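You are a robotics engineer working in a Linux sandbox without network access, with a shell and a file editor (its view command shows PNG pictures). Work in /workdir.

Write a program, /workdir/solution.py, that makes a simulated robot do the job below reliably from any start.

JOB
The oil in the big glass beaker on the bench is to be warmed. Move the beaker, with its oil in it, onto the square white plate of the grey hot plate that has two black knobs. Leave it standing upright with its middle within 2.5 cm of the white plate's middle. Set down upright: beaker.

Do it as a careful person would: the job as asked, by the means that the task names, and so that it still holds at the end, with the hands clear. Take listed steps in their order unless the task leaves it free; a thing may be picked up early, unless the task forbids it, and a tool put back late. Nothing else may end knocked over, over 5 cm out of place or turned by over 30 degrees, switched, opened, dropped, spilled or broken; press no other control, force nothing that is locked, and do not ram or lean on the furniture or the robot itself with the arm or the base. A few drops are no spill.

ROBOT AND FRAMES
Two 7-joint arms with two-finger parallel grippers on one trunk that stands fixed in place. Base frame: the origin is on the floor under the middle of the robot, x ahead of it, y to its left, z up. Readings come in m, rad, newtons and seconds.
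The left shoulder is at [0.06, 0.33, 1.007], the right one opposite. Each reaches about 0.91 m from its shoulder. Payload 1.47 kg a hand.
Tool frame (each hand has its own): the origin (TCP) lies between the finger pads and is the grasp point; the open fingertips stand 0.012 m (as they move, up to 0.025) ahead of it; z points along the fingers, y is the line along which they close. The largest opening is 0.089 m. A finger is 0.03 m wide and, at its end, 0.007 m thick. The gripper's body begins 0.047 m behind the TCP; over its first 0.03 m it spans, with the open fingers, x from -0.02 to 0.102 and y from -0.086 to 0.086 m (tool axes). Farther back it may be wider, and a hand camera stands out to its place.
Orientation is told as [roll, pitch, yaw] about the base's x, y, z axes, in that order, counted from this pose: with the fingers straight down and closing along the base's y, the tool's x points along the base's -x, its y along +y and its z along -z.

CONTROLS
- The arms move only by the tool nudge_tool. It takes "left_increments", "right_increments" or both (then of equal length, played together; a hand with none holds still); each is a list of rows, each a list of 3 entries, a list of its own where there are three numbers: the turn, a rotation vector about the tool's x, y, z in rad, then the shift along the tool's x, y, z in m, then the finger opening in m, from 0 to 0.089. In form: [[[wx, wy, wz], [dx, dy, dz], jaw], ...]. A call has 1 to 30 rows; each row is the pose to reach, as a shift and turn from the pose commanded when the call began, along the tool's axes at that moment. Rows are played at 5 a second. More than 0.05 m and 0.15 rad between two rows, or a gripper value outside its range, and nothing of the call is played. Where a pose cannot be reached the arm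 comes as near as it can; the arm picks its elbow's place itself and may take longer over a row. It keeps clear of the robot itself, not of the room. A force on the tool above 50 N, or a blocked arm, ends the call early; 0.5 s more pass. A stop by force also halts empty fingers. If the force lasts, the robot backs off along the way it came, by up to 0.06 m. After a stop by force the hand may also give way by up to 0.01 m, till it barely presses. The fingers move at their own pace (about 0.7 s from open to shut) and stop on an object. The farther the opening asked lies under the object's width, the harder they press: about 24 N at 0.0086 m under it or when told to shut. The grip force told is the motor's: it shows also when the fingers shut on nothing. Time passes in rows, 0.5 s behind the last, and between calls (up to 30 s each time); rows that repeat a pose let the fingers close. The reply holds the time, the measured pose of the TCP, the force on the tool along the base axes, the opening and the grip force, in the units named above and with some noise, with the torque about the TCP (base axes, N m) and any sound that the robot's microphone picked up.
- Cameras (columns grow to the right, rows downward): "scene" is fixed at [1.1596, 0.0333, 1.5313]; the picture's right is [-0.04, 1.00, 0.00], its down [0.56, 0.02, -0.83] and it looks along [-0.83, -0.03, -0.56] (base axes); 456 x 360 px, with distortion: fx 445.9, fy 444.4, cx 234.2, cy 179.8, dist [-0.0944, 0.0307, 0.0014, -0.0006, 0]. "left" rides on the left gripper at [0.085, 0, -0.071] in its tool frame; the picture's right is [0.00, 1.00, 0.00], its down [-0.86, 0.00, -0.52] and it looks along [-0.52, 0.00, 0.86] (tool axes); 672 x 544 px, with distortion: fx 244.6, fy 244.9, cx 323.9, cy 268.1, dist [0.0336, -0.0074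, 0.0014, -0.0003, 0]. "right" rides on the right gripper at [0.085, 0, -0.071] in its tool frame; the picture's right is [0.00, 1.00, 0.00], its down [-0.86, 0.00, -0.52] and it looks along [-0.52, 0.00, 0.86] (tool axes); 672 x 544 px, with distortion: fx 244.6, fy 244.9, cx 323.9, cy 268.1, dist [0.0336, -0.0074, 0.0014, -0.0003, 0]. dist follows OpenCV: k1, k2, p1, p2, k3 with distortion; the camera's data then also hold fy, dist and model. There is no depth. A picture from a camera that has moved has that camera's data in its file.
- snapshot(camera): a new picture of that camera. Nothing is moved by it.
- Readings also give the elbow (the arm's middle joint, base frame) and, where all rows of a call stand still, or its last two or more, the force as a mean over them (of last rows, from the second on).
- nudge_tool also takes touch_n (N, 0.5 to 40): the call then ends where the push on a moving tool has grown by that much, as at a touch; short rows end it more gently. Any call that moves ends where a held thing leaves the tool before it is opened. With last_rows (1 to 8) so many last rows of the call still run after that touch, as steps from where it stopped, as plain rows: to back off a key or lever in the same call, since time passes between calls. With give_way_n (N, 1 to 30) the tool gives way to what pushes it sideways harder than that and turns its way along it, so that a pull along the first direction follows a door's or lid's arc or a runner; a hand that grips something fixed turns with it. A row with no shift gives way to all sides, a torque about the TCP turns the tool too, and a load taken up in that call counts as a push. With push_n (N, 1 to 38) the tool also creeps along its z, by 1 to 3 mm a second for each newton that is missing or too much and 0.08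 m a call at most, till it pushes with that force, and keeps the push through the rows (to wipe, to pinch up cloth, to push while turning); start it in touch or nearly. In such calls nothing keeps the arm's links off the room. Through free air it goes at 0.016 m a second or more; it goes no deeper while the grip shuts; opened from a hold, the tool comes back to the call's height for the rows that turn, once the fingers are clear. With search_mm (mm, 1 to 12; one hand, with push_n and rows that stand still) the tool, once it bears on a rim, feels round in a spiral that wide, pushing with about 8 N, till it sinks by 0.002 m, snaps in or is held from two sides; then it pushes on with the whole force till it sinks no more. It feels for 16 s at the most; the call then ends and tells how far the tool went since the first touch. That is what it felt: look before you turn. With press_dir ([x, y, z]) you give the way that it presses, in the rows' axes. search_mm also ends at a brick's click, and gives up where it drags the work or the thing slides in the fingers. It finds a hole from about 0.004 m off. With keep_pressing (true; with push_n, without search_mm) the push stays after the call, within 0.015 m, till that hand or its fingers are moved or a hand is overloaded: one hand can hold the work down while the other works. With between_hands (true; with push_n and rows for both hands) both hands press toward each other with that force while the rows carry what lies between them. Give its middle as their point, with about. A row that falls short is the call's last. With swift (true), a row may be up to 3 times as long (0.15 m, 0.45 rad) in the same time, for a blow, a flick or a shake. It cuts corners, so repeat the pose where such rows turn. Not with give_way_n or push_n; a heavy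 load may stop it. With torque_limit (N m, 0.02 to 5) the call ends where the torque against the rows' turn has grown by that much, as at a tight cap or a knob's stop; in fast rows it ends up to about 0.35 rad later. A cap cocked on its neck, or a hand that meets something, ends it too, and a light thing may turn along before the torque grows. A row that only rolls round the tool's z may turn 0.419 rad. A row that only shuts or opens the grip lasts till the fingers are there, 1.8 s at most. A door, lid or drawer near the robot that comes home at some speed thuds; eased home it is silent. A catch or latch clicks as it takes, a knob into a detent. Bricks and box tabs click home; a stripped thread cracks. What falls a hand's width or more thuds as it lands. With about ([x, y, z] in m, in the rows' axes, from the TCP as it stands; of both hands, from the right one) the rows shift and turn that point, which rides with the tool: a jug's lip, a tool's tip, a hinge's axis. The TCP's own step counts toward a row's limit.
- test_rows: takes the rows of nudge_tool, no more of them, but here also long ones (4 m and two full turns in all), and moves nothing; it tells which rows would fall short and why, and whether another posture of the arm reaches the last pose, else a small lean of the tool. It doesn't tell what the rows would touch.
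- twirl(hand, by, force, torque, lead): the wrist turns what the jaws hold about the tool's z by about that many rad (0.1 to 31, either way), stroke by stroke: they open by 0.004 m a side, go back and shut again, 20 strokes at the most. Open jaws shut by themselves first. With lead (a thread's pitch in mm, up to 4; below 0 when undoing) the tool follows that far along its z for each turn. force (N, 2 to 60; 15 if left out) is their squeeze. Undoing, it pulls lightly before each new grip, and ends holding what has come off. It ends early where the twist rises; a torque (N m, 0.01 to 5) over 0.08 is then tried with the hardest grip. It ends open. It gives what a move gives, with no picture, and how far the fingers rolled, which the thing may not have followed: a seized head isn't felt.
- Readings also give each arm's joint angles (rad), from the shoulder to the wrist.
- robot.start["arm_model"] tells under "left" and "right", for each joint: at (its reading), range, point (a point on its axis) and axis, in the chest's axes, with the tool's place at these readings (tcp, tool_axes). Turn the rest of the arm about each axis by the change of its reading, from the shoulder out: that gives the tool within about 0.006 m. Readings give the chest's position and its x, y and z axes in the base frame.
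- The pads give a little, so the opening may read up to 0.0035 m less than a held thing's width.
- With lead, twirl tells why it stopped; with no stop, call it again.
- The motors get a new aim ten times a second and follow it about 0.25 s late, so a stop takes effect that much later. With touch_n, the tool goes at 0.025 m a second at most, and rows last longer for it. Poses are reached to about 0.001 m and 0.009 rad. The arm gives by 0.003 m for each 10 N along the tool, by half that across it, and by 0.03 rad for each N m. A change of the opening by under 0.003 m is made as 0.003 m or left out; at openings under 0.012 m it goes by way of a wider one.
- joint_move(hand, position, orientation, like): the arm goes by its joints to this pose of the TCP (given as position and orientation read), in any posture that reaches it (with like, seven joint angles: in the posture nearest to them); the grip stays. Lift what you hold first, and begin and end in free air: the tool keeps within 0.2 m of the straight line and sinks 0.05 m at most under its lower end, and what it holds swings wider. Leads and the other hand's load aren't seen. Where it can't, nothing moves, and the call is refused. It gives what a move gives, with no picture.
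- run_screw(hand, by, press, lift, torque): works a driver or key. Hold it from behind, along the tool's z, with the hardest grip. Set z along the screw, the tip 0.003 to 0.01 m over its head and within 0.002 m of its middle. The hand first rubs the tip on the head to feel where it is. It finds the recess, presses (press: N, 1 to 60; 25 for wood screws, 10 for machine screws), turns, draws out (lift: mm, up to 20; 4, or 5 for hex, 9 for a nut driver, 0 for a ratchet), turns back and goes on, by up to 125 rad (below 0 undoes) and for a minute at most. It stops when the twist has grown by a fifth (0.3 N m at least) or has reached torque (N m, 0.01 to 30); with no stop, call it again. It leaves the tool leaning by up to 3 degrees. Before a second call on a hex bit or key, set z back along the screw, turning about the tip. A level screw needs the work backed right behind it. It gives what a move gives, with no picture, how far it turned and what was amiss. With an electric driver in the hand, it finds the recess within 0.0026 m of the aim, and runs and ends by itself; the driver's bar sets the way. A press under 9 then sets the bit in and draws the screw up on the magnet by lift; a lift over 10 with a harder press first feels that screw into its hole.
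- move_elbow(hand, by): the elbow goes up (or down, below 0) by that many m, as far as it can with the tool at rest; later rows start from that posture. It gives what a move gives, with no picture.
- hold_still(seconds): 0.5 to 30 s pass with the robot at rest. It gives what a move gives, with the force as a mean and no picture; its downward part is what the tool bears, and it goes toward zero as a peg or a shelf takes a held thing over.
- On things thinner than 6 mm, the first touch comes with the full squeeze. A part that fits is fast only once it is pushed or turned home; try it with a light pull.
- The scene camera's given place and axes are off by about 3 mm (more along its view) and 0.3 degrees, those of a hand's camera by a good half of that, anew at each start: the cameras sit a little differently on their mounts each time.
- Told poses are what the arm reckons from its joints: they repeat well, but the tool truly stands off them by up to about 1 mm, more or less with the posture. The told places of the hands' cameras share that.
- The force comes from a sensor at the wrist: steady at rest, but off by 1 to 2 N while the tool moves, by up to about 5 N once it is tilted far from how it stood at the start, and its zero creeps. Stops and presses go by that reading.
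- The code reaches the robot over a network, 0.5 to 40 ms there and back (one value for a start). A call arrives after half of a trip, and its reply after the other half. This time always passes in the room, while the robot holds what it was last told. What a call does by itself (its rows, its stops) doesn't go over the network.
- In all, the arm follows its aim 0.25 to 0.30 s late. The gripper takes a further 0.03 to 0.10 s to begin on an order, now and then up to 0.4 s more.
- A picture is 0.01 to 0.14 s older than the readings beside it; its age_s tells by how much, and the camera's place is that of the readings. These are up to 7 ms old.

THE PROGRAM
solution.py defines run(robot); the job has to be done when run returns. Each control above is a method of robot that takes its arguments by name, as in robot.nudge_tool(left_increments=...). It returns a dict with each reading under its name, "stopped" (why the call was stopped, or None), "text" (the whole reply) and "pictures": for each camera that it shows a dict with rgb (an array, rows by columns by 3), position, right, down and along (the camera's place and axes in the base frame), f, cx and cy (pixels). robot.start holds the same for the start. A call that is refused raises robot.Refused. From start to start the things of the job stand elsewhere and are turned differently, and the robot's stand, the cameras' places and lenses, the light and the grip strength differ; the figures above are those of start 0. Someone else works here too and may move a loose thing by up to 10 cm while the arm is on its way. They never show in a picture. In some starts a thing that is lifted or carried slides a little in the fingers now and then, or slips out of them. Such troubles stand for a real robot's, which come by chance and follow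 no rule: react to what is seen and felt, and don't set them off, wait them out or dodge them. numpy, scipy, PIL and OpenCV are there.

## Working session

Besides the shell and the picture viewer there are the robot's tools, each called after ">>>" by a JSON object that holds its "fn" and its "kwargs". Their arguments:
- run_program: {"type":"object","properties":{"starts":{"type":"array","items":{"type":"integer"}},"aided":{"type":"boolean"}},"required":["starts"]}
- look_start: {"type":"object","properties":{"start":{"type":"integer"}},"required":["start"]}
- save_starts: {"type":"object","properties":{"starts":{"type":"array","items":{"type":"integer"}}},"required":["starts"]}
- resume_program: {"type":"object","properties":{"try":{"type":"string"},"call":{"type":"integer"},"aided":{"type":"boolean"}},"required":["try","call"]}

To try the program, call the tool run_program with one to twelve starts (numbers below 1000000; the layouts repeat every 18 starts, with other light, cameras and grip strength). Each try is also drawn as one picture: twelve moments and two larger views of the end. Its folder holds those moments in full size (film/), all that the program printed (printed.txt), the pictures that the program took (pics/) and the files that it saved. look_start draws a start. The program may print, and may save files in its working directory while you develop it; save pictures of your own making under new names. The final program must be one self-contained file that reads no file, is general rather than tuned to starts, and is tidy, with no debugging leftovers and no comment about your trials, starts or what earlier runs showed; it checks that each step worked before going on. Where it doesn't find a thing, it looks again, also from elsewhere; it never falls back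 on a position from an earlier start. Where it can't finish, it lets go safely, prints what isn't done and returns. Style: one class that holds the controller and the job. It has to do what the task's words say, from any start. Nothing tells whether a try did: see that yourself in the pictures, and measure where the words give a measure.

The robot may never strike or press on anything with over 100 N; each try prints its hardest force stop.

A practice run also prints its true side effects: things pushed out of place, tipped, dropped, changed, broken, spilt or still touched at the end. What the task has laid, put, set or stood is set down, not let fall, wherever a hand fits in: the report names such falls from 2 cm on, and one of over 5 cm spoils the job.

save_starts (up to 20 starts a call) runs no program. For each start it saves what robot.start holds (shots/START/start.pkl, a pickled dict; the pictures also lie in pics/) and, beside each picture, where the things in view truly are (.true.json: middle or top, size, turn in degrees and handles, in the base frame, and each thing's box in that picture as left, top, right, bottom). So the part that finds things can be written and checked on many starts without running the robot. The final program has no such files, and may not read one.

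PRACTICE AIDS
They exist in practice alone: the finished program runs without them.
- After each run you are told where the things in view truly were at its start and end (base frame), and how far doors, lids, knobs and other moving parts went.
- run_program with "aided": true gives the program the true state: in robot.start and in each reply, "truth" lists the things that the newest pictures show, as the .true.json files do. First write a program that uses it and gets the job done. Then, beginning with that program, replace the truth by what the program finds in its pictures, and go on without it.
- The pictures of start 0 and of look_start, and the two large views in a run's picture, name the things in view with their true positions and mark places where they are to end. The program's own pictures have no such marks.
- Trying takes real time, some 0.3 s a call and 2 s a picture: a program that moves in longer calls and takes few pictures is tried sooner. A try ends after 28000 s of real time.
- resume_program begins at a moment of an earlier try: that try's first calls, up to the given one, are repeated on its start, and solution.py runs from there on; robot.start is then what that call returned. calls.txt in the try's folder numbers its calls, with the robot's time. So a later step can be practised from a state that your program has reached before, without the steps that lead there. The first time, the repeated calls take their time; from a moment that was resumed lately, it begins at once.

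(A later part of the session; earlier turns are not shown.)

View /workdir/z.png

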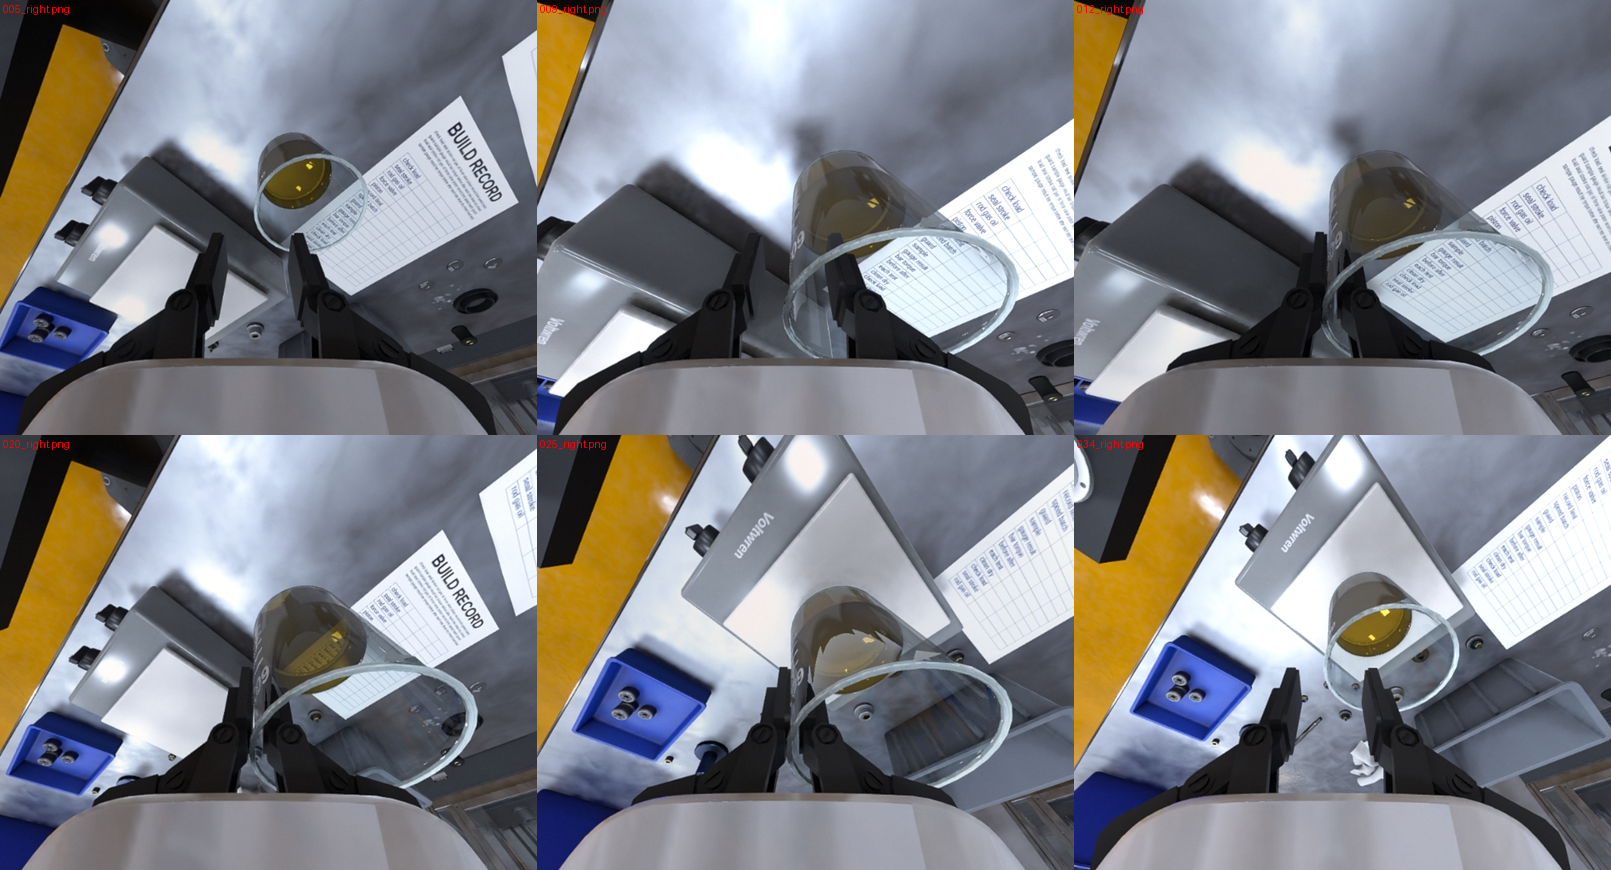

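```bash
cd /workdir && ls . runs && cat runs/002_start9/pics/012_right.json
```

```text
.:
common.py
m_left0.png
m_left1.png
m_right0.png
m_right1.png
m_scene0.png
m_scene1.png
mont.py
pics
runs
shots
show.py
solution.py
start0
z.png

runs:
002_start9
{"position": [0.4684, 0.1518, 1.0345], "right": [0.716, 0.698, 0.0054], "down": [0.594, -0.6132, 0.5209], "along": [0.3669, -0.3697, -0.8536], "f": 244.6, "cx": 323.9, "cy": 268.1, "fy": 244.9, "dist": [0.0336, -0.0074, 0.0014, -0.0003, 0], "model": "radial", "age_s": 0.023}
```

>>> {"fn": "save_starts", "kwargs": {"starts": [18,19,20,21,22,23,24,25,26,27,28,29,30,31,32,33,34,35,36,37]}}

```text
shots/18: start.pkl, pics/000_scene.true.json, pics/000_right.true.json, pics/000_left.true.json
shots/19: start.pkl, pics/000_scene.true.json, pics/000_right.true.json, pics/000_left.true.json
shots/20: start.pkl, pics/000_scene.true.json, pics/000_right.true.json, pics/000_left.true.json
shots/21: start.pkl, pics/000_scene.true.json, pics/000_right.true.json, pics/000_left.true.json
shots/22: start.pkl, pics/000_scene.true.json, pics/000_right.true.json, pics/000_left.true.json
shots/23: start.pkl, pics/000_scene.true.json, pics/000_right.true.json, pics/000_left.true.json
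shots/24: start.pkl, pics/000_scene.true.json, pics/000_right.true.json, pics/000_left.true.json
shots/25: start.pkl, pics/000_scene.true.json, pics/000_right.true.json, pics/000_left.true.json
shots/26: start.pkl, pics/000_scene.true.json, pics/000_right.true.json, pics/000_left.true.json
shots/27: start.pkl, pics/000_scene.true.json, pics/000_right.true.json, pics/000_left.true.json
shots/28: start.pkl, pics/000_scene.true.json, pics/000_right.true.json, pics/000_left.true.json
shots/29: start.pkl, pics/000_scene.true.json, pics/000_right.true.json, pics/000_left.true.json
shots/30: start.pkl, pics/000_scene.true.json, pics/000_right.true.json, pics/000_left.true.json
shots/31: start.pkl, pics/000_scene.true.json, pics/000_right.true.json, pics/000_left.true.json
shots/32: start.pkl, pics/000_scene.true.json, pics/000_right.true.json, pics/000_left.true.json
shots/33: start.pkl, pics/000_scene.true.json, pics/000_right.true.json, pics/000_left.true.json
shots/34: start.pkl, pics/000_scene.true.json, pics/000_right.true.json, pics/000_left.true.json
shots/35: start.pkl, pics/000_scene.true.json, pics/000_right.true.json, pics/000_left.true.json
shots/36: start.pkl, pics/000_scene.true.json, pics/000_right.true.json, pics/000_left.true.json
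shots/37: start.pkl, pics/000_scene.true.json, pics/000_right.true.json, pics/000_left.true.json
```

>>> {"fn": "save_starts", "kwargs": {"starts": [38,39,40,41,42,43,44,45,46,47,48,49,50,51,52,53,54,55,56,57]}}

```text
shots/38: start.pkl, pics/000_scene.true.json, pics/000_right.true.json, pics/000_left.true.json
shots/39: start.pkl, pics/000_scene.true.json, pics/000_right.true.json, pics/000_left.true.json
shots/40: start.pkl, pics/000_scene.true.json, pics/000_right.true.json, pics/000_left.true.json
shots/41: start.pkl, pics/000_scene.true.json, pics/000_right.true.json, pics/000_left.true.json
shots/42: start.pkl, pics/000_scene.true.json, pics/000_right.true.json, pics/000_left.true.json
shots/43: start.pkl, pics/000_scene.true.json, pics/000_right.true.json, pics/000_left.true.json
shots/44: start.pkl, pics/000_scene.true.json, pics/000_right.true.json, pics/000_left.true.json
shots/45: start.pkl, pics/000_scene.true.json, pics/000_right.true.json, pics/000_left.true.json
shots/46: start.pkl, pics/000_scene.true.json, pics/000_right.true.json, pics/000_left.true.json
shots/47: start.pkl, pics/000_scene.true.json, pics/000_right.true.json, pics/000_left.true.json
shots/48: start.pkl, pics/000_scene.true.json, pics/000_right.true.json, pics/000_left.true.json
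shots/49: start.pkl, pics/000_scene.true.json, pics/000_right.true.json, pics/000_left.true.json
shots/50: start.pkl, pics/000_scene.true.json, pics/000_right.true.json, pics/000_left.true.json
shots/51: start.pkl, pics/000_scene.true.json, pics/000_right.true.json, pics/000_left.true.json
shots/52: start.pkl, pics/000_scene.true.json, pics/000_right.true.json, pics/000_left.true.json
shots/53: start.pkl, pics/000_scene.true.json, pics/000_right.true.json, pics/000_left.true.json
shots/54: start.pkl, pics/000_scene.true.json, pics/000_right.true.json, pics/000_left.true.json
shots/55: start.pkl, pics/000_scene.true.json, pics/000_right.true.json, pics/000_left.true.json
shots/56: start.pkl, pics/000_scene.true.json, pics/000_right.true.json, pics/000_left.true.json
shots/57: start.pkl, pics/000_scene.true.json, pics/000_right.true.json, pics/000_left.true.json
```

```bash
cd /workdir && cat > solution.py <<'E'
import numpy as np, pickle
from scipy.spatial.transform import Rotation as Rot
R0=np.diag([-1.,1,-1])
SH={'left':np.array([.06,.33]),'right':np.array([.06,-.33])}
class J:
    def __init__(s,robot):
        s.r=robot; s.last=robot.start; s.jaw={'left':0.089,'right':0.089}; s.shots=[]; s.T={}; s.upd(robot.start)
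    def upd(s,r):
        for t in r.get('truth',[]): s.T[t['name']]=t
    def pose(s,h):
        return np.array(s.last[h+'_position']), Rot.from_euler('xyz',s.last[h+'_orientation']).as_matrix()@R0
    def log(s,h,tag):
        l=s.last; s.upd(l); b=s.T['beaker']
        print(tag,l['clock'],(l['stopped'] or '')[:90],l[h+'_position'],'F',l[h+'_ft_force'],'T',l[h+'_wrist_torque'],'gap',l[h+'_finger_gap'],l[h+'_grip_force'],b['centre'],b['tilt'],b['yaw'],[ (k,l[k]) for k in l if 'sound' in k or 'hear' in k])
    def rows(s,h,p,yaw,jaw,v):
        p0,Ra=s.pose(h); R=Rot.from_euler('z',yaw).as_matrix()@R0
        d=Ra.T@(np.array(p)-p0); w=Rot.from_matrix(Ra.T@R).as_rotvec()
        n=int(min(30,max(2,np.ceil(max(np.linalg.norm(d)/v*5,np.linalg.norm(w)/0.14)*1.57))))
        return [[(w*f).tolist(),(d*f).tolist(),jaw] for f in (1-np.cos(np.pi*np.arange(1,n+1)/n))/2]
    def move(s,h,p,yaw,jaw=None,v=0.2,tag='',**k):
        if jaw is not None: s.jaw[h]=jaw
        s.last=s.r.nudge_tool(**{h+'_increments':s.rows(h,p,yaw,s.jaw[h],v)},**k); s.log(h,tag)
    def grip(s,h,jaw):
        s.jaw[h]=jaw
        s.last=s.r.nudge_tool(**{h+'_increments':[[[0,0,0],[0,0,0],jaw]]*3}); s.log(h,'grip')
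    def still(s,h):
        s.last=s.r.hold_still(seconds=0.5); s.log(h,'still')
    def snap(s,c,tag):
        r=s.r.snapshot(camera=c); s.upd(r)
        s.shots.append(dict(tag=tag,cam=c,pic=r['pictures'][c],truth=dict(s.T),jaw=dict(s.jaw),pose={h:s.pose(h) for h in SH}))
    def transfer(s,h,g,zg,yaw):
        sg=1 if h=='right' else -1
        u=sg*np.array([-np.sin(yaw),np.cos(yaw),0])
        P=lambda c,z: np.array([c[0],c[1],z])-0.044*u
        for k in range(3):
            b=np.array(s.T['beaker']['centre'])
            s.move(h,P(b,1.07),yaw,0.04,tag='over'); s.snap(h,'hover')
            if np.linalg.norm(b-s.T['beaker']['centre'])>0.004: print('MOVED'); continue
            s.move(h,P(b,1.015),yaw,v=0.1,tag='low'); s.snap(h,'low')
            if np.linalg.norm(b-s.T['beaker']['centre'])>0.004: print('MOVED low'); s.move(h,P(b,1.07),yaw); continue
            break
        s.move(h,P(b,0.962),yaw,v=0.05,tag='down',touch_n=5); s.snap(h,'down')
        s.grip(h,0.0)
        s.move(h,P(b,0.982),yaw,v=0.05,tag='lift'); s.still(h); s.snap(h,'held')
        zc=0.962+zg-0.86+0.02
        if zg>0.9:
            s.move(h,P(b,zc),yaw,v=0.08,tag='lift2'); s.snap(h,'held')
        s.move(h,P(g,zc),yaw,v=0.1,tag='carry'); s.snap(h,'carried'); s.snap('scene','carried')
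        s.move(h,P(g,zc-0.03),yaw,v=0.02,tag='set',touch_n=4)
        for k in range(4):
            if s.last[h+'_ft_force'][2]>-1.5: break
            s.move(h,s.pose(h)[0]-[0,0,0.001],yaw,tag='settle')
        s.grip(h,0.04)
        s.move(h,P(g,zc+0.035),yaw,v=0.08,tag='up'); s.snap(h,'up')
def run(robot):
    j=J(robot)
    b=np.array(j.T['beaker']['centre']); g=np.array(j.T['plate']['top'])
    j.move('right',[g[0]-0.1,g[1]-0.05,1.15],0,tag='look'); j.snap('right','plate')
    if np.linalg.norm(b[:2]-SH['right'])>0.655:
        j.move('right',[0.36,-0.33,1.2],0,tag='park')
        j.transfer('left',[0.48,g[1]+0.19],0.86,0.8)
    j.move('left',[0.33,0.40,1.2],0,0.089,tag='park')
    j.transfer('right',j.T['plate']['top'],0.96,-1.0)
    j.move('right',[g[0]-0.12,g[1]-0.05,1.18],0,0.089,tag='away'); j.snap('right','end'); j.snap('scene','end')
    pickle.dump(j.shots,open('shots.pkl','wb'))
E
```

```text
(no output)
```

>>> {"fn": "run_program", "kwargs": {"starts": [0,1,2,3,4,5,6,7,8,10,11,13], "aided": true}}

```text
start 0: the program ran to its end; ended at 58 s after 45 calls; force stops 0; side effects: none; picture: runs/005_start0/film.png
truly, at the start (base frame, m): beaker middle [0.532, 0.225, 0.923], turned 175.0 degrees; plate top [0.61, -0.15, 0.96], turned -90.0 degrees; stirrer plate heat dial middle [0.453, -0.105, 0.91], turned to 270.0 degrees (shut 270.0, open 0.0); stirrer plate stir dial middle [0.453, -0.195, 0.91], turned to 0.0 degrees (shut 0.0, open 180.0); stirrer plate middle [0.594, -0.15, 0.91], turned -90.0 degrees
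truly, at the end (base frame, m): beaker middle [0.609, -0.15, 1.023], turned 174.0 degrees; stirrer plate stir dial middle [0.453, -0.195, 0.91], turned to 0.0 degrees (shut 0.0, open 180.0); stirrer plate heat dial middle [0.453, -0.105, 0.91], turned to 270.0 degrees (shut 270.0, open 0.0); stirrer plate middle [0.594, -0.15, 0.91], turned -90.0 degrees; lock nut middle [0.72, -0.34, 0.864], turned -42.0 degrees; oil seal middle [0.76, -0.22, 0.865], turned -102.0 degrees; spacer middle [0.74, -0.08, 0.866], turned 23.0 degrees; lock nut middle [0.77, -0.3, 0.864], turned -57.0 degrees; lock nut middle [0.71, -0.41, 0.864], turned -177.0 degrees
truly, parts that move: stirrer plate heat dial turns from 270 (shut) to 0 (open) degrees: 270 at the start, 270 to 270 on the way, 270 at the end; stirrer plate stir dial turns from 0 (shut) to 180 (open) degrees: 0 at the start, 0 to 0 on the way, 0 at the end
0.1, 0.0, -5.0] T [0.14, 0.17, -0.01] gap 0.0075 24.7 [0.479, 0.04, 0.941] 1 175.0 []
set 21.3 stopped in row 9 (left hand): the force on the tool changed by as much as was asked; the c [0.4485, 0.0704, 0.9635] F [0.0, 0.4, -3.2] T [0.06, 0.09, 0.01] gap 0.0075 24.5 [0.479, 0.04, 0.923] 1 175.0 []
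settle 22.2  [0.4489, 0.07, 0.9637] F [0.0, 0.0, -1.0] T [-0.07, -0.06, -0.01] gap 0.0075 24.1 [0.48, 0.04, 0.923] 1 175.0 []
grip 23.7  [0.4486, 0.0703, 0.9618] F [0.0, -0.1, 0.2] T [0.02, -0.01, 0.0] gap 0.0396 0.0 [0.479, 0.04, 0.923] 0 175.0 []
up 25.5  [0.4483, 0.0706, 1.0172] F [0.0, 0.0, -0.1] T [0.01, 0.01, -0.01] gap 0.0396 0.0 [0.479, 0.04, 0.923] 0 175.0 []
park 29.2  [0.3281, 0.4, 1.1993] F [0.1, -0.2, 0.0] T [0.05, 0.02, -0.01] gap 0.0888 0.0 [0.479, 0.04, 0.923] 0 175.0 []
over 32.8  [0.4421, 0.0163, 1.07] F [0.6, 0.1, 0.0] T [-0.02, 0.08, 0.0] gap 0.0404 0.1 [0.479, 0.04, 0.923] 0 175.0 []
low 34.3  [0.4416, 0.0162, 1.0146] F [0.0, -0.2, 0.7] T [0.03, 0.01, 0.0] gap 0.0404 0.0 [0.479, 0.04, 0.923] 0 175.0 []
down 37.3  [0.4421, 0.016, 0.9618] F [0.2, 0.2, 0.5] T [-0.03, 0.03, 0.0] gap 0.0404 0.1 [0.479, 0.04, 0.923] 0 175.0 []
grip 38.8  [0.442, 0.0161, 0.9619] F [-0.1, 0.0, 0.8] T [0.07, -0.07, 0.01] gap 0.0075 23.5 [0.479, 0.04, 0.923] 0 174.0 []
lift 40.2  [0.4427, 0.0159, 0.9824] F [0.3, 0.0, -4.7] T [-0.1, 0.22, 0.0] gap 0.0075 23.4 [0.478, 0.039, 0.941] 2 174.0 []
still 41.2  [0.4426, 0.016, 0.9823] F [0.3, -0.1, -4.7] T [-0.08, 0.21, 0.0] gap 0.0075 23.7 [0.478, 0.039, 0.941] 2 174.0 []
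lift2 43.7  [0.4411, 0.0159, 1.0821] F [0.7, 0.1, -4.8] T [-0.12, 0.28, -0.01] gap 0.0075 24.2 [0.477, 0.039, 1.041] 1 174.0 []
carry 48.1  [0.573, -0.1737, 1.0818] F [0.3, 0.1, -4.5] T [-0.13, 0.21, 0.0] gap 0.0075 23.8 [0.609, -0.151, 1.041] 1 174.0 []
set 50.5 stopped in row 9 (right hand): the force on the tool changed by as much as was asked; the  [0.5731, -0.1733, 1.0642] F [0.5, 0.6, -3.0] T [-0.07, 0.15, 0.01] gap 0.0075 24.0 [0.609, -0.15, 1.024] 1 174.0 []
settle 51.4  [0.5731, -0.1737, 1.0639] F [-0.4, 0.1, -1.1] T [-0.16, 0.04, -0.03] gap 0.0075 24.0 [0.609, -0.15, 1.023] 1 174.0 []
grip 52.9  [0.5735, -0.1738, 1.0627] F [0.5, 0.2, 0.2] T [-0.02, 0.09, 0.01] gap 0.0396 0.1 [0.609, -0.15, 1.023] 0 174.0 []
up 54.6  [0.5729, -0.1734, 1.1174] F [0.5, 0.1, -0.1] T [-0.01, 0.08, -0.01] gap 0.0396 0.1 [0.609, -0.15, 1.023] 0 174.0 []
away 57.6  [0.4899, -0.2, 1.1797] F [0.1, 0.3, 0.7] T [-0.04, 0.01, 0.0] gap 0.0884 0.1 [0.609, -0.15, 1.023] 0 174.0 []

start 1: the program ran to its end; ended at 57 s after 44 calls; force stops 0; side effects: beaker main was dropped, not set down; beaker was let fall 6 cm into its place; picture: runs/005_start1/film.png
truly, at the start (base frame, m): beaker middle [0.482, 0.212, 0.923], turned 15.0 degrees; plate top [0.56, -0.2, 0.96], turned -90.0 degrees; stirrer plate heat dial middle [0.403, -0.155, 0.91], turned to 270.0 degrees (shut 270.0, open 0.0); stirrer plate stir dial middle [0.403, -0.245, 0.91], turned to 0.0 degrees (shut 0.0, open 180.0); stirrer plate middle [0.544, -0.2, 0.91], turned -90.0 degrees
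truly, at the end (base frame, m): beaker middle [0.453, -0.054, 0.923], turned 1.0 degrees; plate top [0.56, -0.2, 0.96], turned -90.0 degrees; stirrer plate stir dial middle [0.403, -0.245, 0.91], turned to 0.0 degrees (shut 0.0, open 180.0); stirrer plate heat dial middle [0.403, -0.155, 0.91], turned to 270.0 degrees (shut 270.0, open 0.0); stirrer plate middle [0.544, -0.2, 0.91], turned -90.0 degrees; lock nut middle [0.67, -0.39, 0.864], turned -42.0 degrees; oil seal middle [0.71, -0.27, 0.865], turned -102.0 degrees; spacer middle [0.69, -0.13, 0.866], turned 23.0 degrees; lock nut middle [0.72, -0.35, 0.864], turned -57.0 degrees; lock nut middle [0.66, -0.46, 0.864], turned -177.0 degrees; oil seal middle [0.75, -0.2, 0.865], turned -142.0 degrees
truly, parts that move: stirrer plate heat dial turns from 270 (shut) to 0 (open) degrees: 270 at the start, 270 to 270 on the way, 270 at the end; stirrer plate stir dial turns from 0 (shut) to 180 (open) degrees: 0 at the start, 0 to 0 on the way, 0 at the end
] F [-0.1, -0.2, -4.8] T [0.16, 0.12, -0.02] gap 0.0056 25.1 [0.482, 0.214, 0.941] 2 16.0 []
carry 18.7  [0.449, 0.0208, 0.9835] F [0.0, -0.1, -4.7] T [0.15, 0.15, -0.01] gap 0.004 24.5 [0.48, -0.009, 0.941] 1 12.0 []
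set 21.3 stopped in row 10 (left hand): the force on the tool changed by as much as was asked; the  [0.4498, 0.0206, 0.9638] F [0.0, 0.1, -2.3] T [0.04, 0.01, -0.01] gap 0.004 24.1 [0.481, -0.01, 0.923] 0 11.0 []
settle 22.2  [0.4494, 0.0208, 0.9643] F [0.1, 0.0, -1.0] T [-0.1, -0.08, 0.0] gap 0.004 24.0 [0.481, -0.01, 0.923] 0 11.0 []
grip 23.5  [0.4493, 0.0205, 0.9622] F [-0.1, 0.0, 0.1] T [-0.01, -0.02, -0.01] gap 0.0399 0.0 [0.48, -0.009, 0.923] 0 11.0 []
up 25.3  [0.4483, 0.0206, 1.0182] F [0.0, 0.0, -0.3] T [0.0, 0.0, -0.01] gap 0.0399 0.1 [0.48, -0.009, 0.923] 0 11.0 []
park 29.4  [0.3283, 0.4003, 1.1986] F [-0.1, -0.2, -0.1] T [0.02, -0.03, -0.01] gap 0.0888 0.0 [0.48, -0.009, 0.923] 0 11.0 []
over 32.8  [0.4429, -0.0325, 1.0703] F [0.1, 0.0, -0.1] T [0.0, 0.02, 0.01] gap 0.0399 0.1 [0.48, -0.009, 0.923] 0 11.0 []
low 34.3  [0.4437, -0.0333, 1.0147] F [-0.2, 0.1, 0.0] T [-0.02, -0.02, 0.0] gap 0.0399 0.1 [0.48, -0.009, 0.923] 0 11.0 []
down 37.3  [0.4434, -0.0319, 0.9617] F [-0.1, -0.1, -0.1] T [0.01, -0.01, 0.0] gap 0.0399 0.1 [0.48, -0.009, 0.923] 0 11.0 []
grip 38.9  [0.4434, -0.0319, 0.9617] F [0.0, -0.4, 0.1] T [0.1, -0.16, 0.01] gap 0.0043 24.8 [0.48, -0.01, 0.923] 0 11.0 []
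lift 40.2  [0.4421, -0.0331, 0.9823] F [0.0, -0.1, -4.9] T [-0.09, 0.17, 0.01] gap 0.0043 24.5 [0.478, -0.011, 0.942] 2 12.0 []
still 41.2  [0.442, -0.0331, 0.982] F [-0.1, 0.1, -4.7] T [-0.12, 0.15, 0.01] gap 0.0043 25.1 [0.478, -0.011, 0.941] 2 12.0 []
lift2 43.3 stopped in row 8 (right hand): the held thing left the tool; the commanded pose is now the [0.4432, -0.0331, 1.0679] F [-0.2, 0.1, -0.2] T [0.0, -0.02, 0.0] gap 0.0 20.9 [0.453, -0.054, 0.923] 0 1.0 []
carry 47.2  [0.5226, -0.2238, 1.0825] F [-0.1, 0.0, 0.3] T [0.0, 0.0, 0.01] gap 0.0 21.5 [0.453, -0.054, 0.923] 0 1.0 []
set 50.2  [0.5231, -0.2236, 1.0516] F [-0.2, 0.0, 0.1] T [0.0, -0.03, 0.0] gap 0.0 21.0 [0.453, -0.054, 0.923] 0 1.0 []
grip 51.7  [0.5231, -0.2236, 1.0516] F [-0.2, 0.0, 0.1] T [0.01, -0.02, 0.0] gap 0.0399 0.1 [0.453, -0.054, 0.923] 0 1.0 []
up 53.7  [0.5226, -0.2237, 1.1171] F [0.0, 0.0, 0.0] T [0.01, 0.0, 0.01] gap 0.0399 0.0 [0.453, -0.054, 0.923] 0 1.0 []
away 56.6  [0.44, -0.25, 1.1801] F [-0.3, 0.1, 0.0] T [-0.01, -0.06, 0.0] gap 0.0888 0.0 [0.453, -0.054, 0.923] 0 1.0 []

start 2: the program ran to its end; ended at 62 s after 45 calls; force stops 0; side effects: none; picture: runs/005_start2/film.png
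truly, at the start (base frame, m): beaker middle [0.658, 0.16, 0.923], turned 21.0 degrees; plate top [0.66, -0.1, 0.96], turned -90.0 degrees; stirrer plate stir dial middle [0.503, -0.145, 0.91], turned to 0.0 degrees (shut 0.0, open 180.0); stirrer plate heat dial middle [0.503, -0.055, 0.91], turned to 270.0 degrees (shut 270.0, open 0.0); stirrer plate middle [0.644, -0.1, 0.91], turned -90.0 degrees
truly, at the end (base frame, m): beaker middle [0.66, -0.1, 1.023], turned 23.0 degrees; stirrer plate stir dial middle [0.503, -0.145, 0.91], turned to 0.0 degrees (shut 0.0, open 180.0); stirrer plate heat dial middle [0.503, -0.055, 0.91], turned to 270.0 degrees (shut 270.0, open 0.0); stirrer plate middle [0.644, -0.1, 0.91], turned -90.0 degrees; lock nut middle [0.77, -0.29, 0.864], turned -42.0 degrees; oil seal middle [0.81, -0.17, 0.865], turned -102.0 degrees; spacer middle [0.79, -0.03, 0.866], turned 23.0 degrees; lock nut middle [0.82, -0.25, 0.864], turned -57.0 degrees; lock nut middle [0.76, -0.36, 0.864], turned -177.0 degrees; oil seal middle [0.85, -0.1, 0.865], turned -142.0 degrees
truly, parts that move: stirrer plate stir dial turns from 0 (shut) to 180 (open) degrees: 0 at the start, 0 to 0 on the way, 0 at the end; stirrer plate heat dial turns from 270 (shut) to 0 (open) degrees: 270 at the start, 270 to 270 on the way, 270 at the end
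99, 0.9819] F [0.2, 0.0, -4.7] T [0.13, 0.17, -0.01] gap 0.0076 27.3 [0.481, 0.091, 0.942] 1 23.0 []
set 23.8 stopped in row 10 (left hand): the force on the tool changed by as much as was asked; the  [0.4492, 0.1204, 0.9618] F [0.0, -0.1, -3.2] T [0.05, 0.03, -0.01] gap 0.0076 27.7 [0.482, 0.091, 0.923] 0 23.0 []
settle 24.7  [0.4495, 0.1204, 0.9623] F [-0.8, 0.1, -0.4] T [-0.06, -0.11, -0.01] gap 0.0076 28.0 [0.482, 0.091, 0.923] 1 23.0 []
grip 26.7  [0.4496, 0.1205, 0.9622] F [0.1, -0.2, 0.1] T [0.03, 0.02, -0.01] gap 0.04 0.1 [0.482, 0.091, 0.923] 0 23.0 []
up 28.4  [0.4482, 0.1209, 1.0166] F [0.1, -0.4, -0.1] T [0.06, 0.01, 0.0] gap 0.04 0.0 [0.482, 0.091, 0.923] 0 23.0 []
park 31.8  [0.3309, 0.399, 1.2002] F [-0.1, -0.5, -0.4] T [0.07, -0.02, -0.01] gap 0.0888 0.1 [0.482, 0.091, 0.923] 0 23.0 []
over 35.7  [0.446, 0.0673, 1.0703] F [0.0, -0.4, 0.2] T [0.06, 0.0, 0.01] gap 0.0404 0.1 [0.482, 0.091, 0.923] 0 23.0 []
low 37.3  [0.4443, 0.0674, 1.0144] F [0.0, -0.1, 0.2] T [0.02, 0.0, 0.01] gap 0.0404 0.1 [0.482, 0.091, 0.923] 0 23.0 []
down 40.2  [0.4449, 0.067, 0.9629] F [-0.1, -0.4, 0.4] T [0.05, -0.01, 0.01] gap 0.0404 0.0 [0.482, 0.091, 0.923] 0 23.0 []
grip 41.8  [0.4449, 0.067, 0.9629] F [-0.2, -0.5, 0.3] T [0.1, -0.11, 0.04] gap 0.0064 28.0 [0.481, 0.091, 0.923] 0 23.0 []
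lift 42.9  [0.4448, 0.0669, 0.9814] F [0.0, -0.1, -4.7] T [-0.09, 0.16, 0.0] gap 0.0064 27.6 [0.48, 0.09, 0.94] 2 23.0 []
still 44.0  [0.4449, 0.0669, 0.9813] F [0.0, -0.1, -4.6] T [-0.1, 0.17, 0.0] gap 0.0064 28.3 [0.48, 0.09, 0.939] 2 23.0 []
lift2 46.5  [0.4451, 0.0679, 1.0823] F [-0.1, -0.3, -4.6] T [-0.07, 0.15, 0.01] gap 0.0064 27.6 [0.481, 0.092, 1.041] 1 23.0 []
carry 51.3  [0.6226, -0.124, 1.0827] F [-0.1, -0.3, -4.7] T [-0.06, 0.15, 0.01] gap 0.0064 27.3 [0.659, -0.1, 1.041] 1 23.0 []
set 54.0 stopped in row 10 (right hand): the force on the tool changed by as much as was asked; the [0.6234, -0.1239, 1.0635] F [0.2, 0.0, -2.7] T [-0.04, 0.07, 0.01] gap 0.0064 27.9 [0.66, -0.1, 1.023] 0 23.0 []
settle 54.9  [0.624, -0.1235, 1.0643] F [-1.0, -0.5, 0.4] T [0.04, -0.06, 0.02] gap 0.0064 28.1 [0.66, -0.1, 1.023] 1 23.0 []
grip 57.2  [0.624, -0.1235, 1.0642] F [0.0, -0.1, 0.4] T [0.01, -0.01, 0.01] gap 0.04 0.2 [0.66, -0.1, 1.023] 0 23.0 []
up 59.0  [0.6229, -0.1237, 1.1155] F [0.0, -0.2, 0.1] T [0.03, 0.0, 0.01] gap 0.04 0.0 [0.66, -0.1, 1.023] 0 23.0 []
away 62.0  [0.5402, -0.1489, 1.1796] F [0.1, -0.2, 0.3] T [0.04, 0.01, 0.0] gap 0.0884 0.0 [0.66, -0.1, 1.023] 0 23.0 []

start 3: the program ran to its end; ended at 64 s after 46 calls; force stops 0; side effects: none; picture: runs/005_start3/film.png
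truly, at the start (base frame, m): beaker middle [0.564, 0.305, 0.923], turned -16.0 degrees; plate top [0.66, -0.1, 0.96], turned -90.0 degrees; stirrer plate stir dial middle [0.503, -0.145, 0.91], turned to 0.0 degrees (shut 0.0, open 180.0); stirrer plate heat dial middle [0.503, -0.055, 0.91], turned to 270.0 degrees (shut 270.0, open 0.0); stirrer plate middle [0.645, -0.1, 0.91], turned -90.0 degrees
truly, at the end (base frame, m): beaker middle [0.659, -0.099, 1.023], turned -13.0 degrees; stirrer plate stir dial middle [0.503, -0.145, 0.91], turned to 0.0 degrees (shut 0.0, open 180.0); stirrer plate heat dial middle [0.503, -0.055, 0.91], turned to 270.0 degrees (shut 270.0, open 0.0); stirrer plate middle [0.645, -0.1, 0.91], turned -90.0 degrees; lock nut middle [0.77, -0.29, 0.864], turned -42.0 degrees; oil seal middle [0.81, -0.17, 0.865], turned -102.0 degrees; spacer middle [0.79, -0.03, 0.866], turned 23.0 degrees; lock nut middle [0.82, -0.25, 0.864], turned -57.0 degrees; lock nut middle [0.76, -0.36, 0.864], turned -177.0 degrees; oil seal middle [0.85, -0.1, 0.865], turned -142.0 degrees
truly, parts that move: stirrer plate stir dial turns from 0 (shut) to 180 (open) degrees: 0 at the start, 0 to 0 on the way, 0 at the end; stirrer plate heat dial turns from 270 (shut) to 0 (open) degrees: 270 at the start, 270 to 270 on the way, 270 at the end
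changed by as much as was asked; the c [0.4485, 0.1208, 0.9641] F [-0.3, 0.2, -3.8] T [0.09, 0.05, 0.0] gap 0.0071 27.8 [0.48, 0.091, 0.924] 1 -14.0 []
settle 24.1  [0.4488, 0.1205, 0.9636] F [-0.5, 0.1, -2.3] T [0.04, -0.03, -0.01] gap 0.0071 27.7 [0.481, 0.091, 0.923] 1 -14.0 []
settle 25.1  [0.4488, 0.1201, 0.9633] F [-0.7, 0.0, -1.1] T [-0.08, -0.06, -0.04] gap 0.0071 28.0 [0.481, 0.091, 0.923] 1 -14.0 []
grip 27.5  [0.4486, 0.1204, 0.963] F [-0.1, -0.2, -0.2] T [0.04, -0.02, 0.0] gap 0.04 0.1 [0.481, 0.091, 0.923] 0 -14.0 []
up 29.3  [0.4487, 0.12, 1.0168] F [-0.5, 0.0, -0.3] T [0.0, -0.07, 0.0] gap 0.04 0.0 [0.481, 0.091, 0.923] 0 -14.0 []
park 32.7  [0.3302, 0.3991, 1.1996] F [0.0, -0.2, -0.3] T [0.03, 0.0, 0.0] gap 0.0887 0.1 [0.481, 0.091, 0.923] 0 -14.0 []
over 36.8  [0.4442, 0.0672, 1.0696] F [-0.2, -0.2, 0.4] T [0.03, -0.05, 0.01] gap 0.04 0.0 [0.481, 0.091, 0.923] 0 -14.0 []
low 38.4  [0.4433, 0.0669, 1.0151] F [0.3, -0.1, 0.3] T [0.02, 0.03, 0.0] gap 0.04 0.1 [0.481, 0.091, 0.923] 0 -14.0 []
down 41.4  [0.4448, 0.0676, 0.9614] F [-0.1, -0.3, 0.4] T [0.04, -0.03, 0.01] gap 0.04 0.1 [0.481, 0.091, 0.923] 0 -14.0 []
grip 43.0  [0.4445, 0.0675, 0.9617] F [-0.6, 0.0, 0.0] T [0.08, -0.15, 0.03] gap 0.0065 28.0 [0.48, 0.092, 0.923] 0 -13.0 []
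lift 44.5  [0.4442, 0.0666, 0.982] F [0.6, -0.1, -4.4] T [-0.05, 0.19, -0.01] gap 0.0065 28.2 [0.479, 0.091, 0.941] 2 -13.0 []
still 45.5  [0.4433, 0.0667, 0.9819] F [0.5, -0.2, -4.8] T [-0.09, 0.22, 0.0] gap 0.0065 28.3 [0.479, 0.091, 0.941] 2 -13.0 []
lift2 48.1  [0.4446, 0.0672, 1.0826] F [0.3, -0.4, -4.8] T [-0.06, 0.19, -0.01] gap 0.0065 27.6 [0.48, 0.092, 1.042] 1 -13.0 []
carry 52.9  [0.6218, -0.1252, 1.0811] F [0.2, -0.2, -4.4] T [-0.09, 0.18, -0.01] gap 0.0065 28.1 [0.658, -0.101, 1.04] 1 -13.0 []
set 55.5 stopped in row 10 (right hand): the force on the tool changed by as much as was asked; the [0.6232, -0.1237, 1.0624] F [0.2, 0.0, -2.5] T [-0.04, 0.04, 0.0] gap 0.0065 27.6 [0.66, -0.099, 1.023] 0 -14.0 []
settle 56.5  [0.6228, -0.124, 1.0629] F [-1.1, -1.5, 0.5] T [0.05, -0.13, -0.04] gap 0.0065 27.8 [0.659, -0.099, 1.023] 1 -13.0 []
grip 58.9  [0.6224, -0.124, 1.0625] F [-0.1, 0.0, 0.1] T [0.0, -0.01, -0.01] gap 0.04 0.0 [0.659, -0.099, 1.023] 0 -13.0 []
up 60.7  [0.6238, -0.1234, 1.1152] F [0.0, -0.2, -0.2] T [0.03, 0.0, 0.0] gap 0.04 0.0 [0.659, -0.099, 1.023] 0 -13.0 []
away 63.7  [0.5398, -0.1495, 1.1812] F [0.4, -0.2, 0.1] T [0.03, 0.05, -0.01] gap 0.0887 0.1 [0.659, -0.099, 1.023] 0 -13.0 []

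start 4: the program ran to its end; ended at 59 s after 45 calls; force stops 0; side effects: none; picture: runs/005_start4/film.png
truly, at the start (base frame, m): beaker middle [0.556, 0.253, 0.923], turned -5.0 degrees; plate top [0.56, -0.15, 0.96], turned -90.0 degrees; stirrer plate heat dial middle [0.403, -0.105, 0.91], turned to 270.0 degrees (shut 270.0, open 0.0); stirrer plate stir dial middle [0.403, -0.195, 0.91], turned to 0.0 degrees (shut 0.0, open 180.0); stirrer plate middle [0.544, -0.15, 0.91], turned -90.0 degrees
truly, at the end (base frame, m): beaker middle [0.558, -0.15, 1.023], turned -8.0 degrees; stirrer plate stir dial middle [0.403, -0.195, 0.91], turned to 0.0 degrees (shut 0.0, open 180.0); stirrer plate heat dial middle [0.403, -0.105, 0.91], turned to 270.0 degrees (shut 270.0, open 0.0); stirrer plate middle [0.544, -0.15, 0.91], turned -90.0 degrees; lock nut middle [0.67, -0.34, 0.864], turned -42.0 degrees; oil seal middle [0.71, -0.22, 0.865], turned -102.0 degrees; spacer middle [0.69, -0.08, 0.866], turned 23.0 degrees; lock nut middle [0.72, -0.3, 0.864], turned -57.0 degrees; lock nut middle [0.66, -0.41, 0.864], turned -177.0 degrees; oil seal middle [0.75, -0.15, 0.865], turned -142.0 degrees
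truly, parts that move: stirrer plate heat dial turns from 270 (shut) to 0 (open) degrees: 270 at the start, 270 to 270 on the way, 270 at the end; stirrer plate stir dial turns from 0 (shut) to 180 (open) degrees: 0 at the start, 0 to 0 on the way, 0 at the end
1, -0.2, -4.5] T [0.17, 0.12, 0.0] gap 0.0076 27.9 [0.479, 0.041, 0.941] 1 -5.0 []
set 21.9 stopped in row 10 (left hand): the force on the tool changed by as much as was asked; the  [0.448, 0.0699, 0.9629] F [0.3, 0.1, -3.1] T [0.06, 0.04, 0.02] gap 0.0076 27.8 [0.479, 0.04, 0.923] 0 -5.0 []
settle 22.9  [0.4481, 0.0704, 0.9631] F [-0.7, 0.5, 0.3] T [-0.08, -0.12, 0.0] gap 0.0076 27.6 [0.479, 0.04, 0.923] 1 -5.0 []
grip 24.8  [0.448, 0.0705, 0.9633] F [-0.3, 0.0, 0.1] T [0.0, -0.05, 0.01] gap 0.0397 0.2 [0.479, 0.04, 0.923] 0 -5.0 []
up 26.7  [0.4489, 0.0701, 1.0153] F [-0.1, -0.2, -0.1] T [0.04, -0.02, 0.0] gap 0.0397 0.1 [0.479, 0.04, 0.923] 0 -5.0 []
park 30.5  [0.3304, 0.4008, 1.1999] F [-0.1, -0.1, -0.1] T [0.01, -0.01, 0.0] gap 0.0884 0.0 [0.479, 0.04, 0.923] 0 -5.0 []
over 34.0  [0.4419, 0.0165, 1.0693] F [0.3, -0.3, -0.2] T [0.04, 0.05, 0.0] gap 0.0399 0.0 [0.479, 0.04, 0.923] 0 -5.0 []
low 35.6  [0.442, 0.0158, 1.0148] F [-0.2, -0.1, -0.2] T [0.01, -0.02, -0.01] gap 0.0399 0.1 [0.479, 0.04, 0.923] 0 -5.0 []
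down 38.5  [0.4424, 0.0162, 0.9628] F [0.0, 0.0, 0.0] T [0.0, 0.0, 0.0] gap 0.0399 0.1 [0.479, 0.04, 0.923] 0 -5.0 []
grip 40.1  [0.4423, 0.0162, 0.963] F [-0.5, -0.1, 0.2] T [0.05, -0.05, 0.02] gap 0.0076 28.0 [0.479, 0.04, 0.923] 0 -5.0 []
lift 41.5  [0.4418, 0.0166, 0.9818] F [-0.1, 0.0, -4.7] T [-0.11, 0.16, -0.01] gap 0.008 27.8 [0.478, 0.04, 0.94] 2 -5.0 []
still 42.5  [0.4418, 0.0165, 0.9816] F [-0.2, -0.2, -4.8] T [-0.09, 0.15, -0.01] gap 0.008 28.0 [0.478, 0.039, 0.94] 2 -5.0 []
lift2 45.0  [0.4424, 0.016, 1.0818] F [-0.2, -0.5, -5.0] T [-0.04, 0.14, 0.0] gap 0.0076 28.0 [0.478, 0.04, 1.037] 1 -7.0 []
carry 49.0  [0.5227, -0.1742, 1.0821] F [0.1, 0.0, -4.9] T [-0.11, 0.18, -0.01] gap 0.0076 28.1 [0.559, -0.151, 1.038] 1 -7.0 []
set 51.3 stopped in row 9 (right hand): the force on the tool changed by as much as was asked; the  [0.5223, -0.1733, 1.0673] F [-0.5, -0.2, -2.7] T [-0.05, 0.09, 0.01] gap 0.0076 28.5 [0.559, -0.15, 1.023] 1 -7.0 []
settle 52.2  [0.5224, -0.1732, 1.0675] F [-0.8, -0.3, -0.5] T [0.06, -0.04, 0.02] gap 0.0076 27.7 [0.559, -0.15, 1.023] 1 -7.0 []
grip 54.4  [0.5219, -0.1735, 1.0672] F [0.2, -0.1, 0.0] T [0.01, 0.02, -0.01] gap 0.0403 0.1 [0.558, -0.15, 1.023] 0 -8.0 []
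up 56.0  [0.5243, -0.1736, 1.1157] F [0.1, 0.2, -0.4] T [-0.05, 0.01, 0.0] gap 0.0403 0.1 [0.558, -0.15, 1.023] 0 -8.0 []
away 58.9  [0.4399, -0.2002, 1.1803] F [0.0, -0.1, -0.2] T [0.01, 0.01, -0.01] gap 0.0884 0.0 [0.558, -0.15, 1.023] 0 -8.0 []

start 5: the program ran to its end; ended at 34 s after 26 calls; force stops 0; side effects: none; picture: runs/005_start5/film.png
truly, at the start (base frame, m): beaker middle [0.586, 0.045, 0.923], turned 92.0 degrees; plate top [0.61, -0.15, 0.96], turned -90.0 degrees; stirrer plate stir dial middle [0.453, -0.195, 0.91], turned to 0.0 degrees (shut 0.0, open 180.0); stirrer plate heat dial middle [0.453, -0.105, 0.91], turned to 270.0 degrees (shut 270.0, open 0.0); stirrer plate middle [0.595, -0.15, 0.91], turned -90.0 degrees
truly, at the end (base frame, m): beaker middle [0.609, -0.15, 1.023], turned 90.0 degrees; plate top [0.61, -0.15, 0.96], turned -90.0 degrees; stirrer plate stir dial middle [0.453, -0.195, 0.91], turned to 0.0 degrees (shut 0.0, open 180.0); stirrer plate heat dial middle [0.453, -0.105, 0.91], turned to 270.0 degrees (shut 270.0, open 0.0); stirrer plate middle [0.595, -0.15, 0.91], turned -90.0 degrees; lock nut middle [0.72, -0.34, 0.864], turned -42.0 degrees; oil seal middle [0.76, -0.22, 0.865], turned -102.0 degrees; spacer middle [0.74, -0.08, 0.866], turned 23.0 degrees; lock nut middle [0.77, -0.3, 0.864], turned -57.0 degrees; lock nut middle [0.71, -0.41, 0.864], turned -177.0 degrees; oil seal middle [0.8, -0.15, 0.865], turned -142.0 degrees
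truly, parts that move: stirrer plate stir dial turns from 0 (shut) to 180 (open) degrees: 0 at the start, 0 to 0 on the way, 0 at the end; stirrer plate heat dial turns from 270 (shut) to 0 (open) degrees: 270 at the start, 270 to 270 on the way, 270 at the end
look 2.4  [0.5101, -0.2002, 1.1502] F [0.3, 0.1, 0.0] T [-0.02, 0.06, 0.0] gap 0.0888 0.2 [0.586, 0.045, 0.923] 0 92.0 []
park 5.2  [0.3295, 0.4006, 1.2003] F [0.1, -0.5, -0.2] T [0.07, 0.01, -0.01] gap 0.0888 0.0 [0.586, 0.045, 0.923] 0 92.0 []
over 8.2  [0.5493, 0.0211, 1.0695] F [0.0, -0.4, -0.3] T [0.06, 0.0, 0.0] gap 0.0403 0.1 [0.586, 0.045, 0.923] 0 92.0 []
low 9.8  [0.5489, 0.0214, 1.0149] F [0.1, 0.0, 0.2] T [-0.01, 0.01, 0.0] gap 0.0403 0.1 [0.586, 0.045, 0.923] 0 92.0 []
down 12.8  [0.5498, 0.0212, 0.9622] F [0.4, 0.3, 0.1] T [-0.04, 0.06, 0.0] gap 0.0403 0.0 [0.586, 0.045, 0.923] 0 92.0 []
grip 14.4  [0.5499, 0.0212, 0.9624] F [-0.1, -0.6, 0.6] T [0.06, -0.04, 0.0] gap 0.0056 27.4 [0.586, 0.046, 0.923] 0 93.0 []
lift 15.8  [0.5484, 0.0213, 0.9824] F [0.2, -0.1, -4.9] T [-0.1, 0.19, -0.01] gap 0.0056 27.6 [0.584, 0.045, 0.941] 2 93.0 []
still 16.9  [0.5482, 0.0211, 0.9815] F [-0.1, 0.0, -4.7] T [-0.12, 0.15, 0.0] gap 0.0056 27.1 [0.584, 0.045, 0.94] 2 93.0 []
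lift2 19.5  [0.5482, 0.0212, 1.0822] F [0.2, 0.3, -4.9] T [-0.15, 0.19, 0.0] gap 0.0056 27.3 [0.584, 0.046, 1.041] 1 93.0 []
carry 23.3  [0.5727, -0.1731, 1.0818] F [0.1, 0.4, -4.8] T [-0.16, 0.18, -0.01] gap 0.0048 26.6 [0.609, -0.149, 1.04] 1 90.0 []
set 25.9 stopped in row 10 (right hand): the force on the tool changed by as much as was asked; the [0.5732, -0.1745, 1.0631] F [0.3, 0.4, -2.8] T [-0.02, 0.01, 0.01] gap 0.0048 26.5 [0.61, -0.15, 1.023] 0 90.0 []
settle 26.8  [0.573, -0.1744, 1.0636] F [-0.4, -0.8, -0.7] T [-0.05, -0.02, -0.04] gap 0.0048 26.5 [0.609, -0.15, 1.023] 0 90.0 []
grip 29.1  [0.5734, -0.1745, 1.0639] F [0.5, 0.0, 0.0] T [0.01, 0.07, 0.0] gap 0.04 0.1 [0.609, -0.15, 1.023] 0 90.0 []
up 30.8  [0.573, -0.1725, 1.1147] F [0.2, 0.1, -0.3] T [0.0, 0.04, -0.01] gap 0.04 0.0 [0.609, -0.15, 1.023] 0 90.0 []
away 33.9  [0.4899, -0.2001, 1.1807] F [0.5, 0.3, 0.2] T [-0.04, 0.08, 0.0] gap 0.0888 0.1 [0.609, -0.15, 1.023] 0 90.0 []

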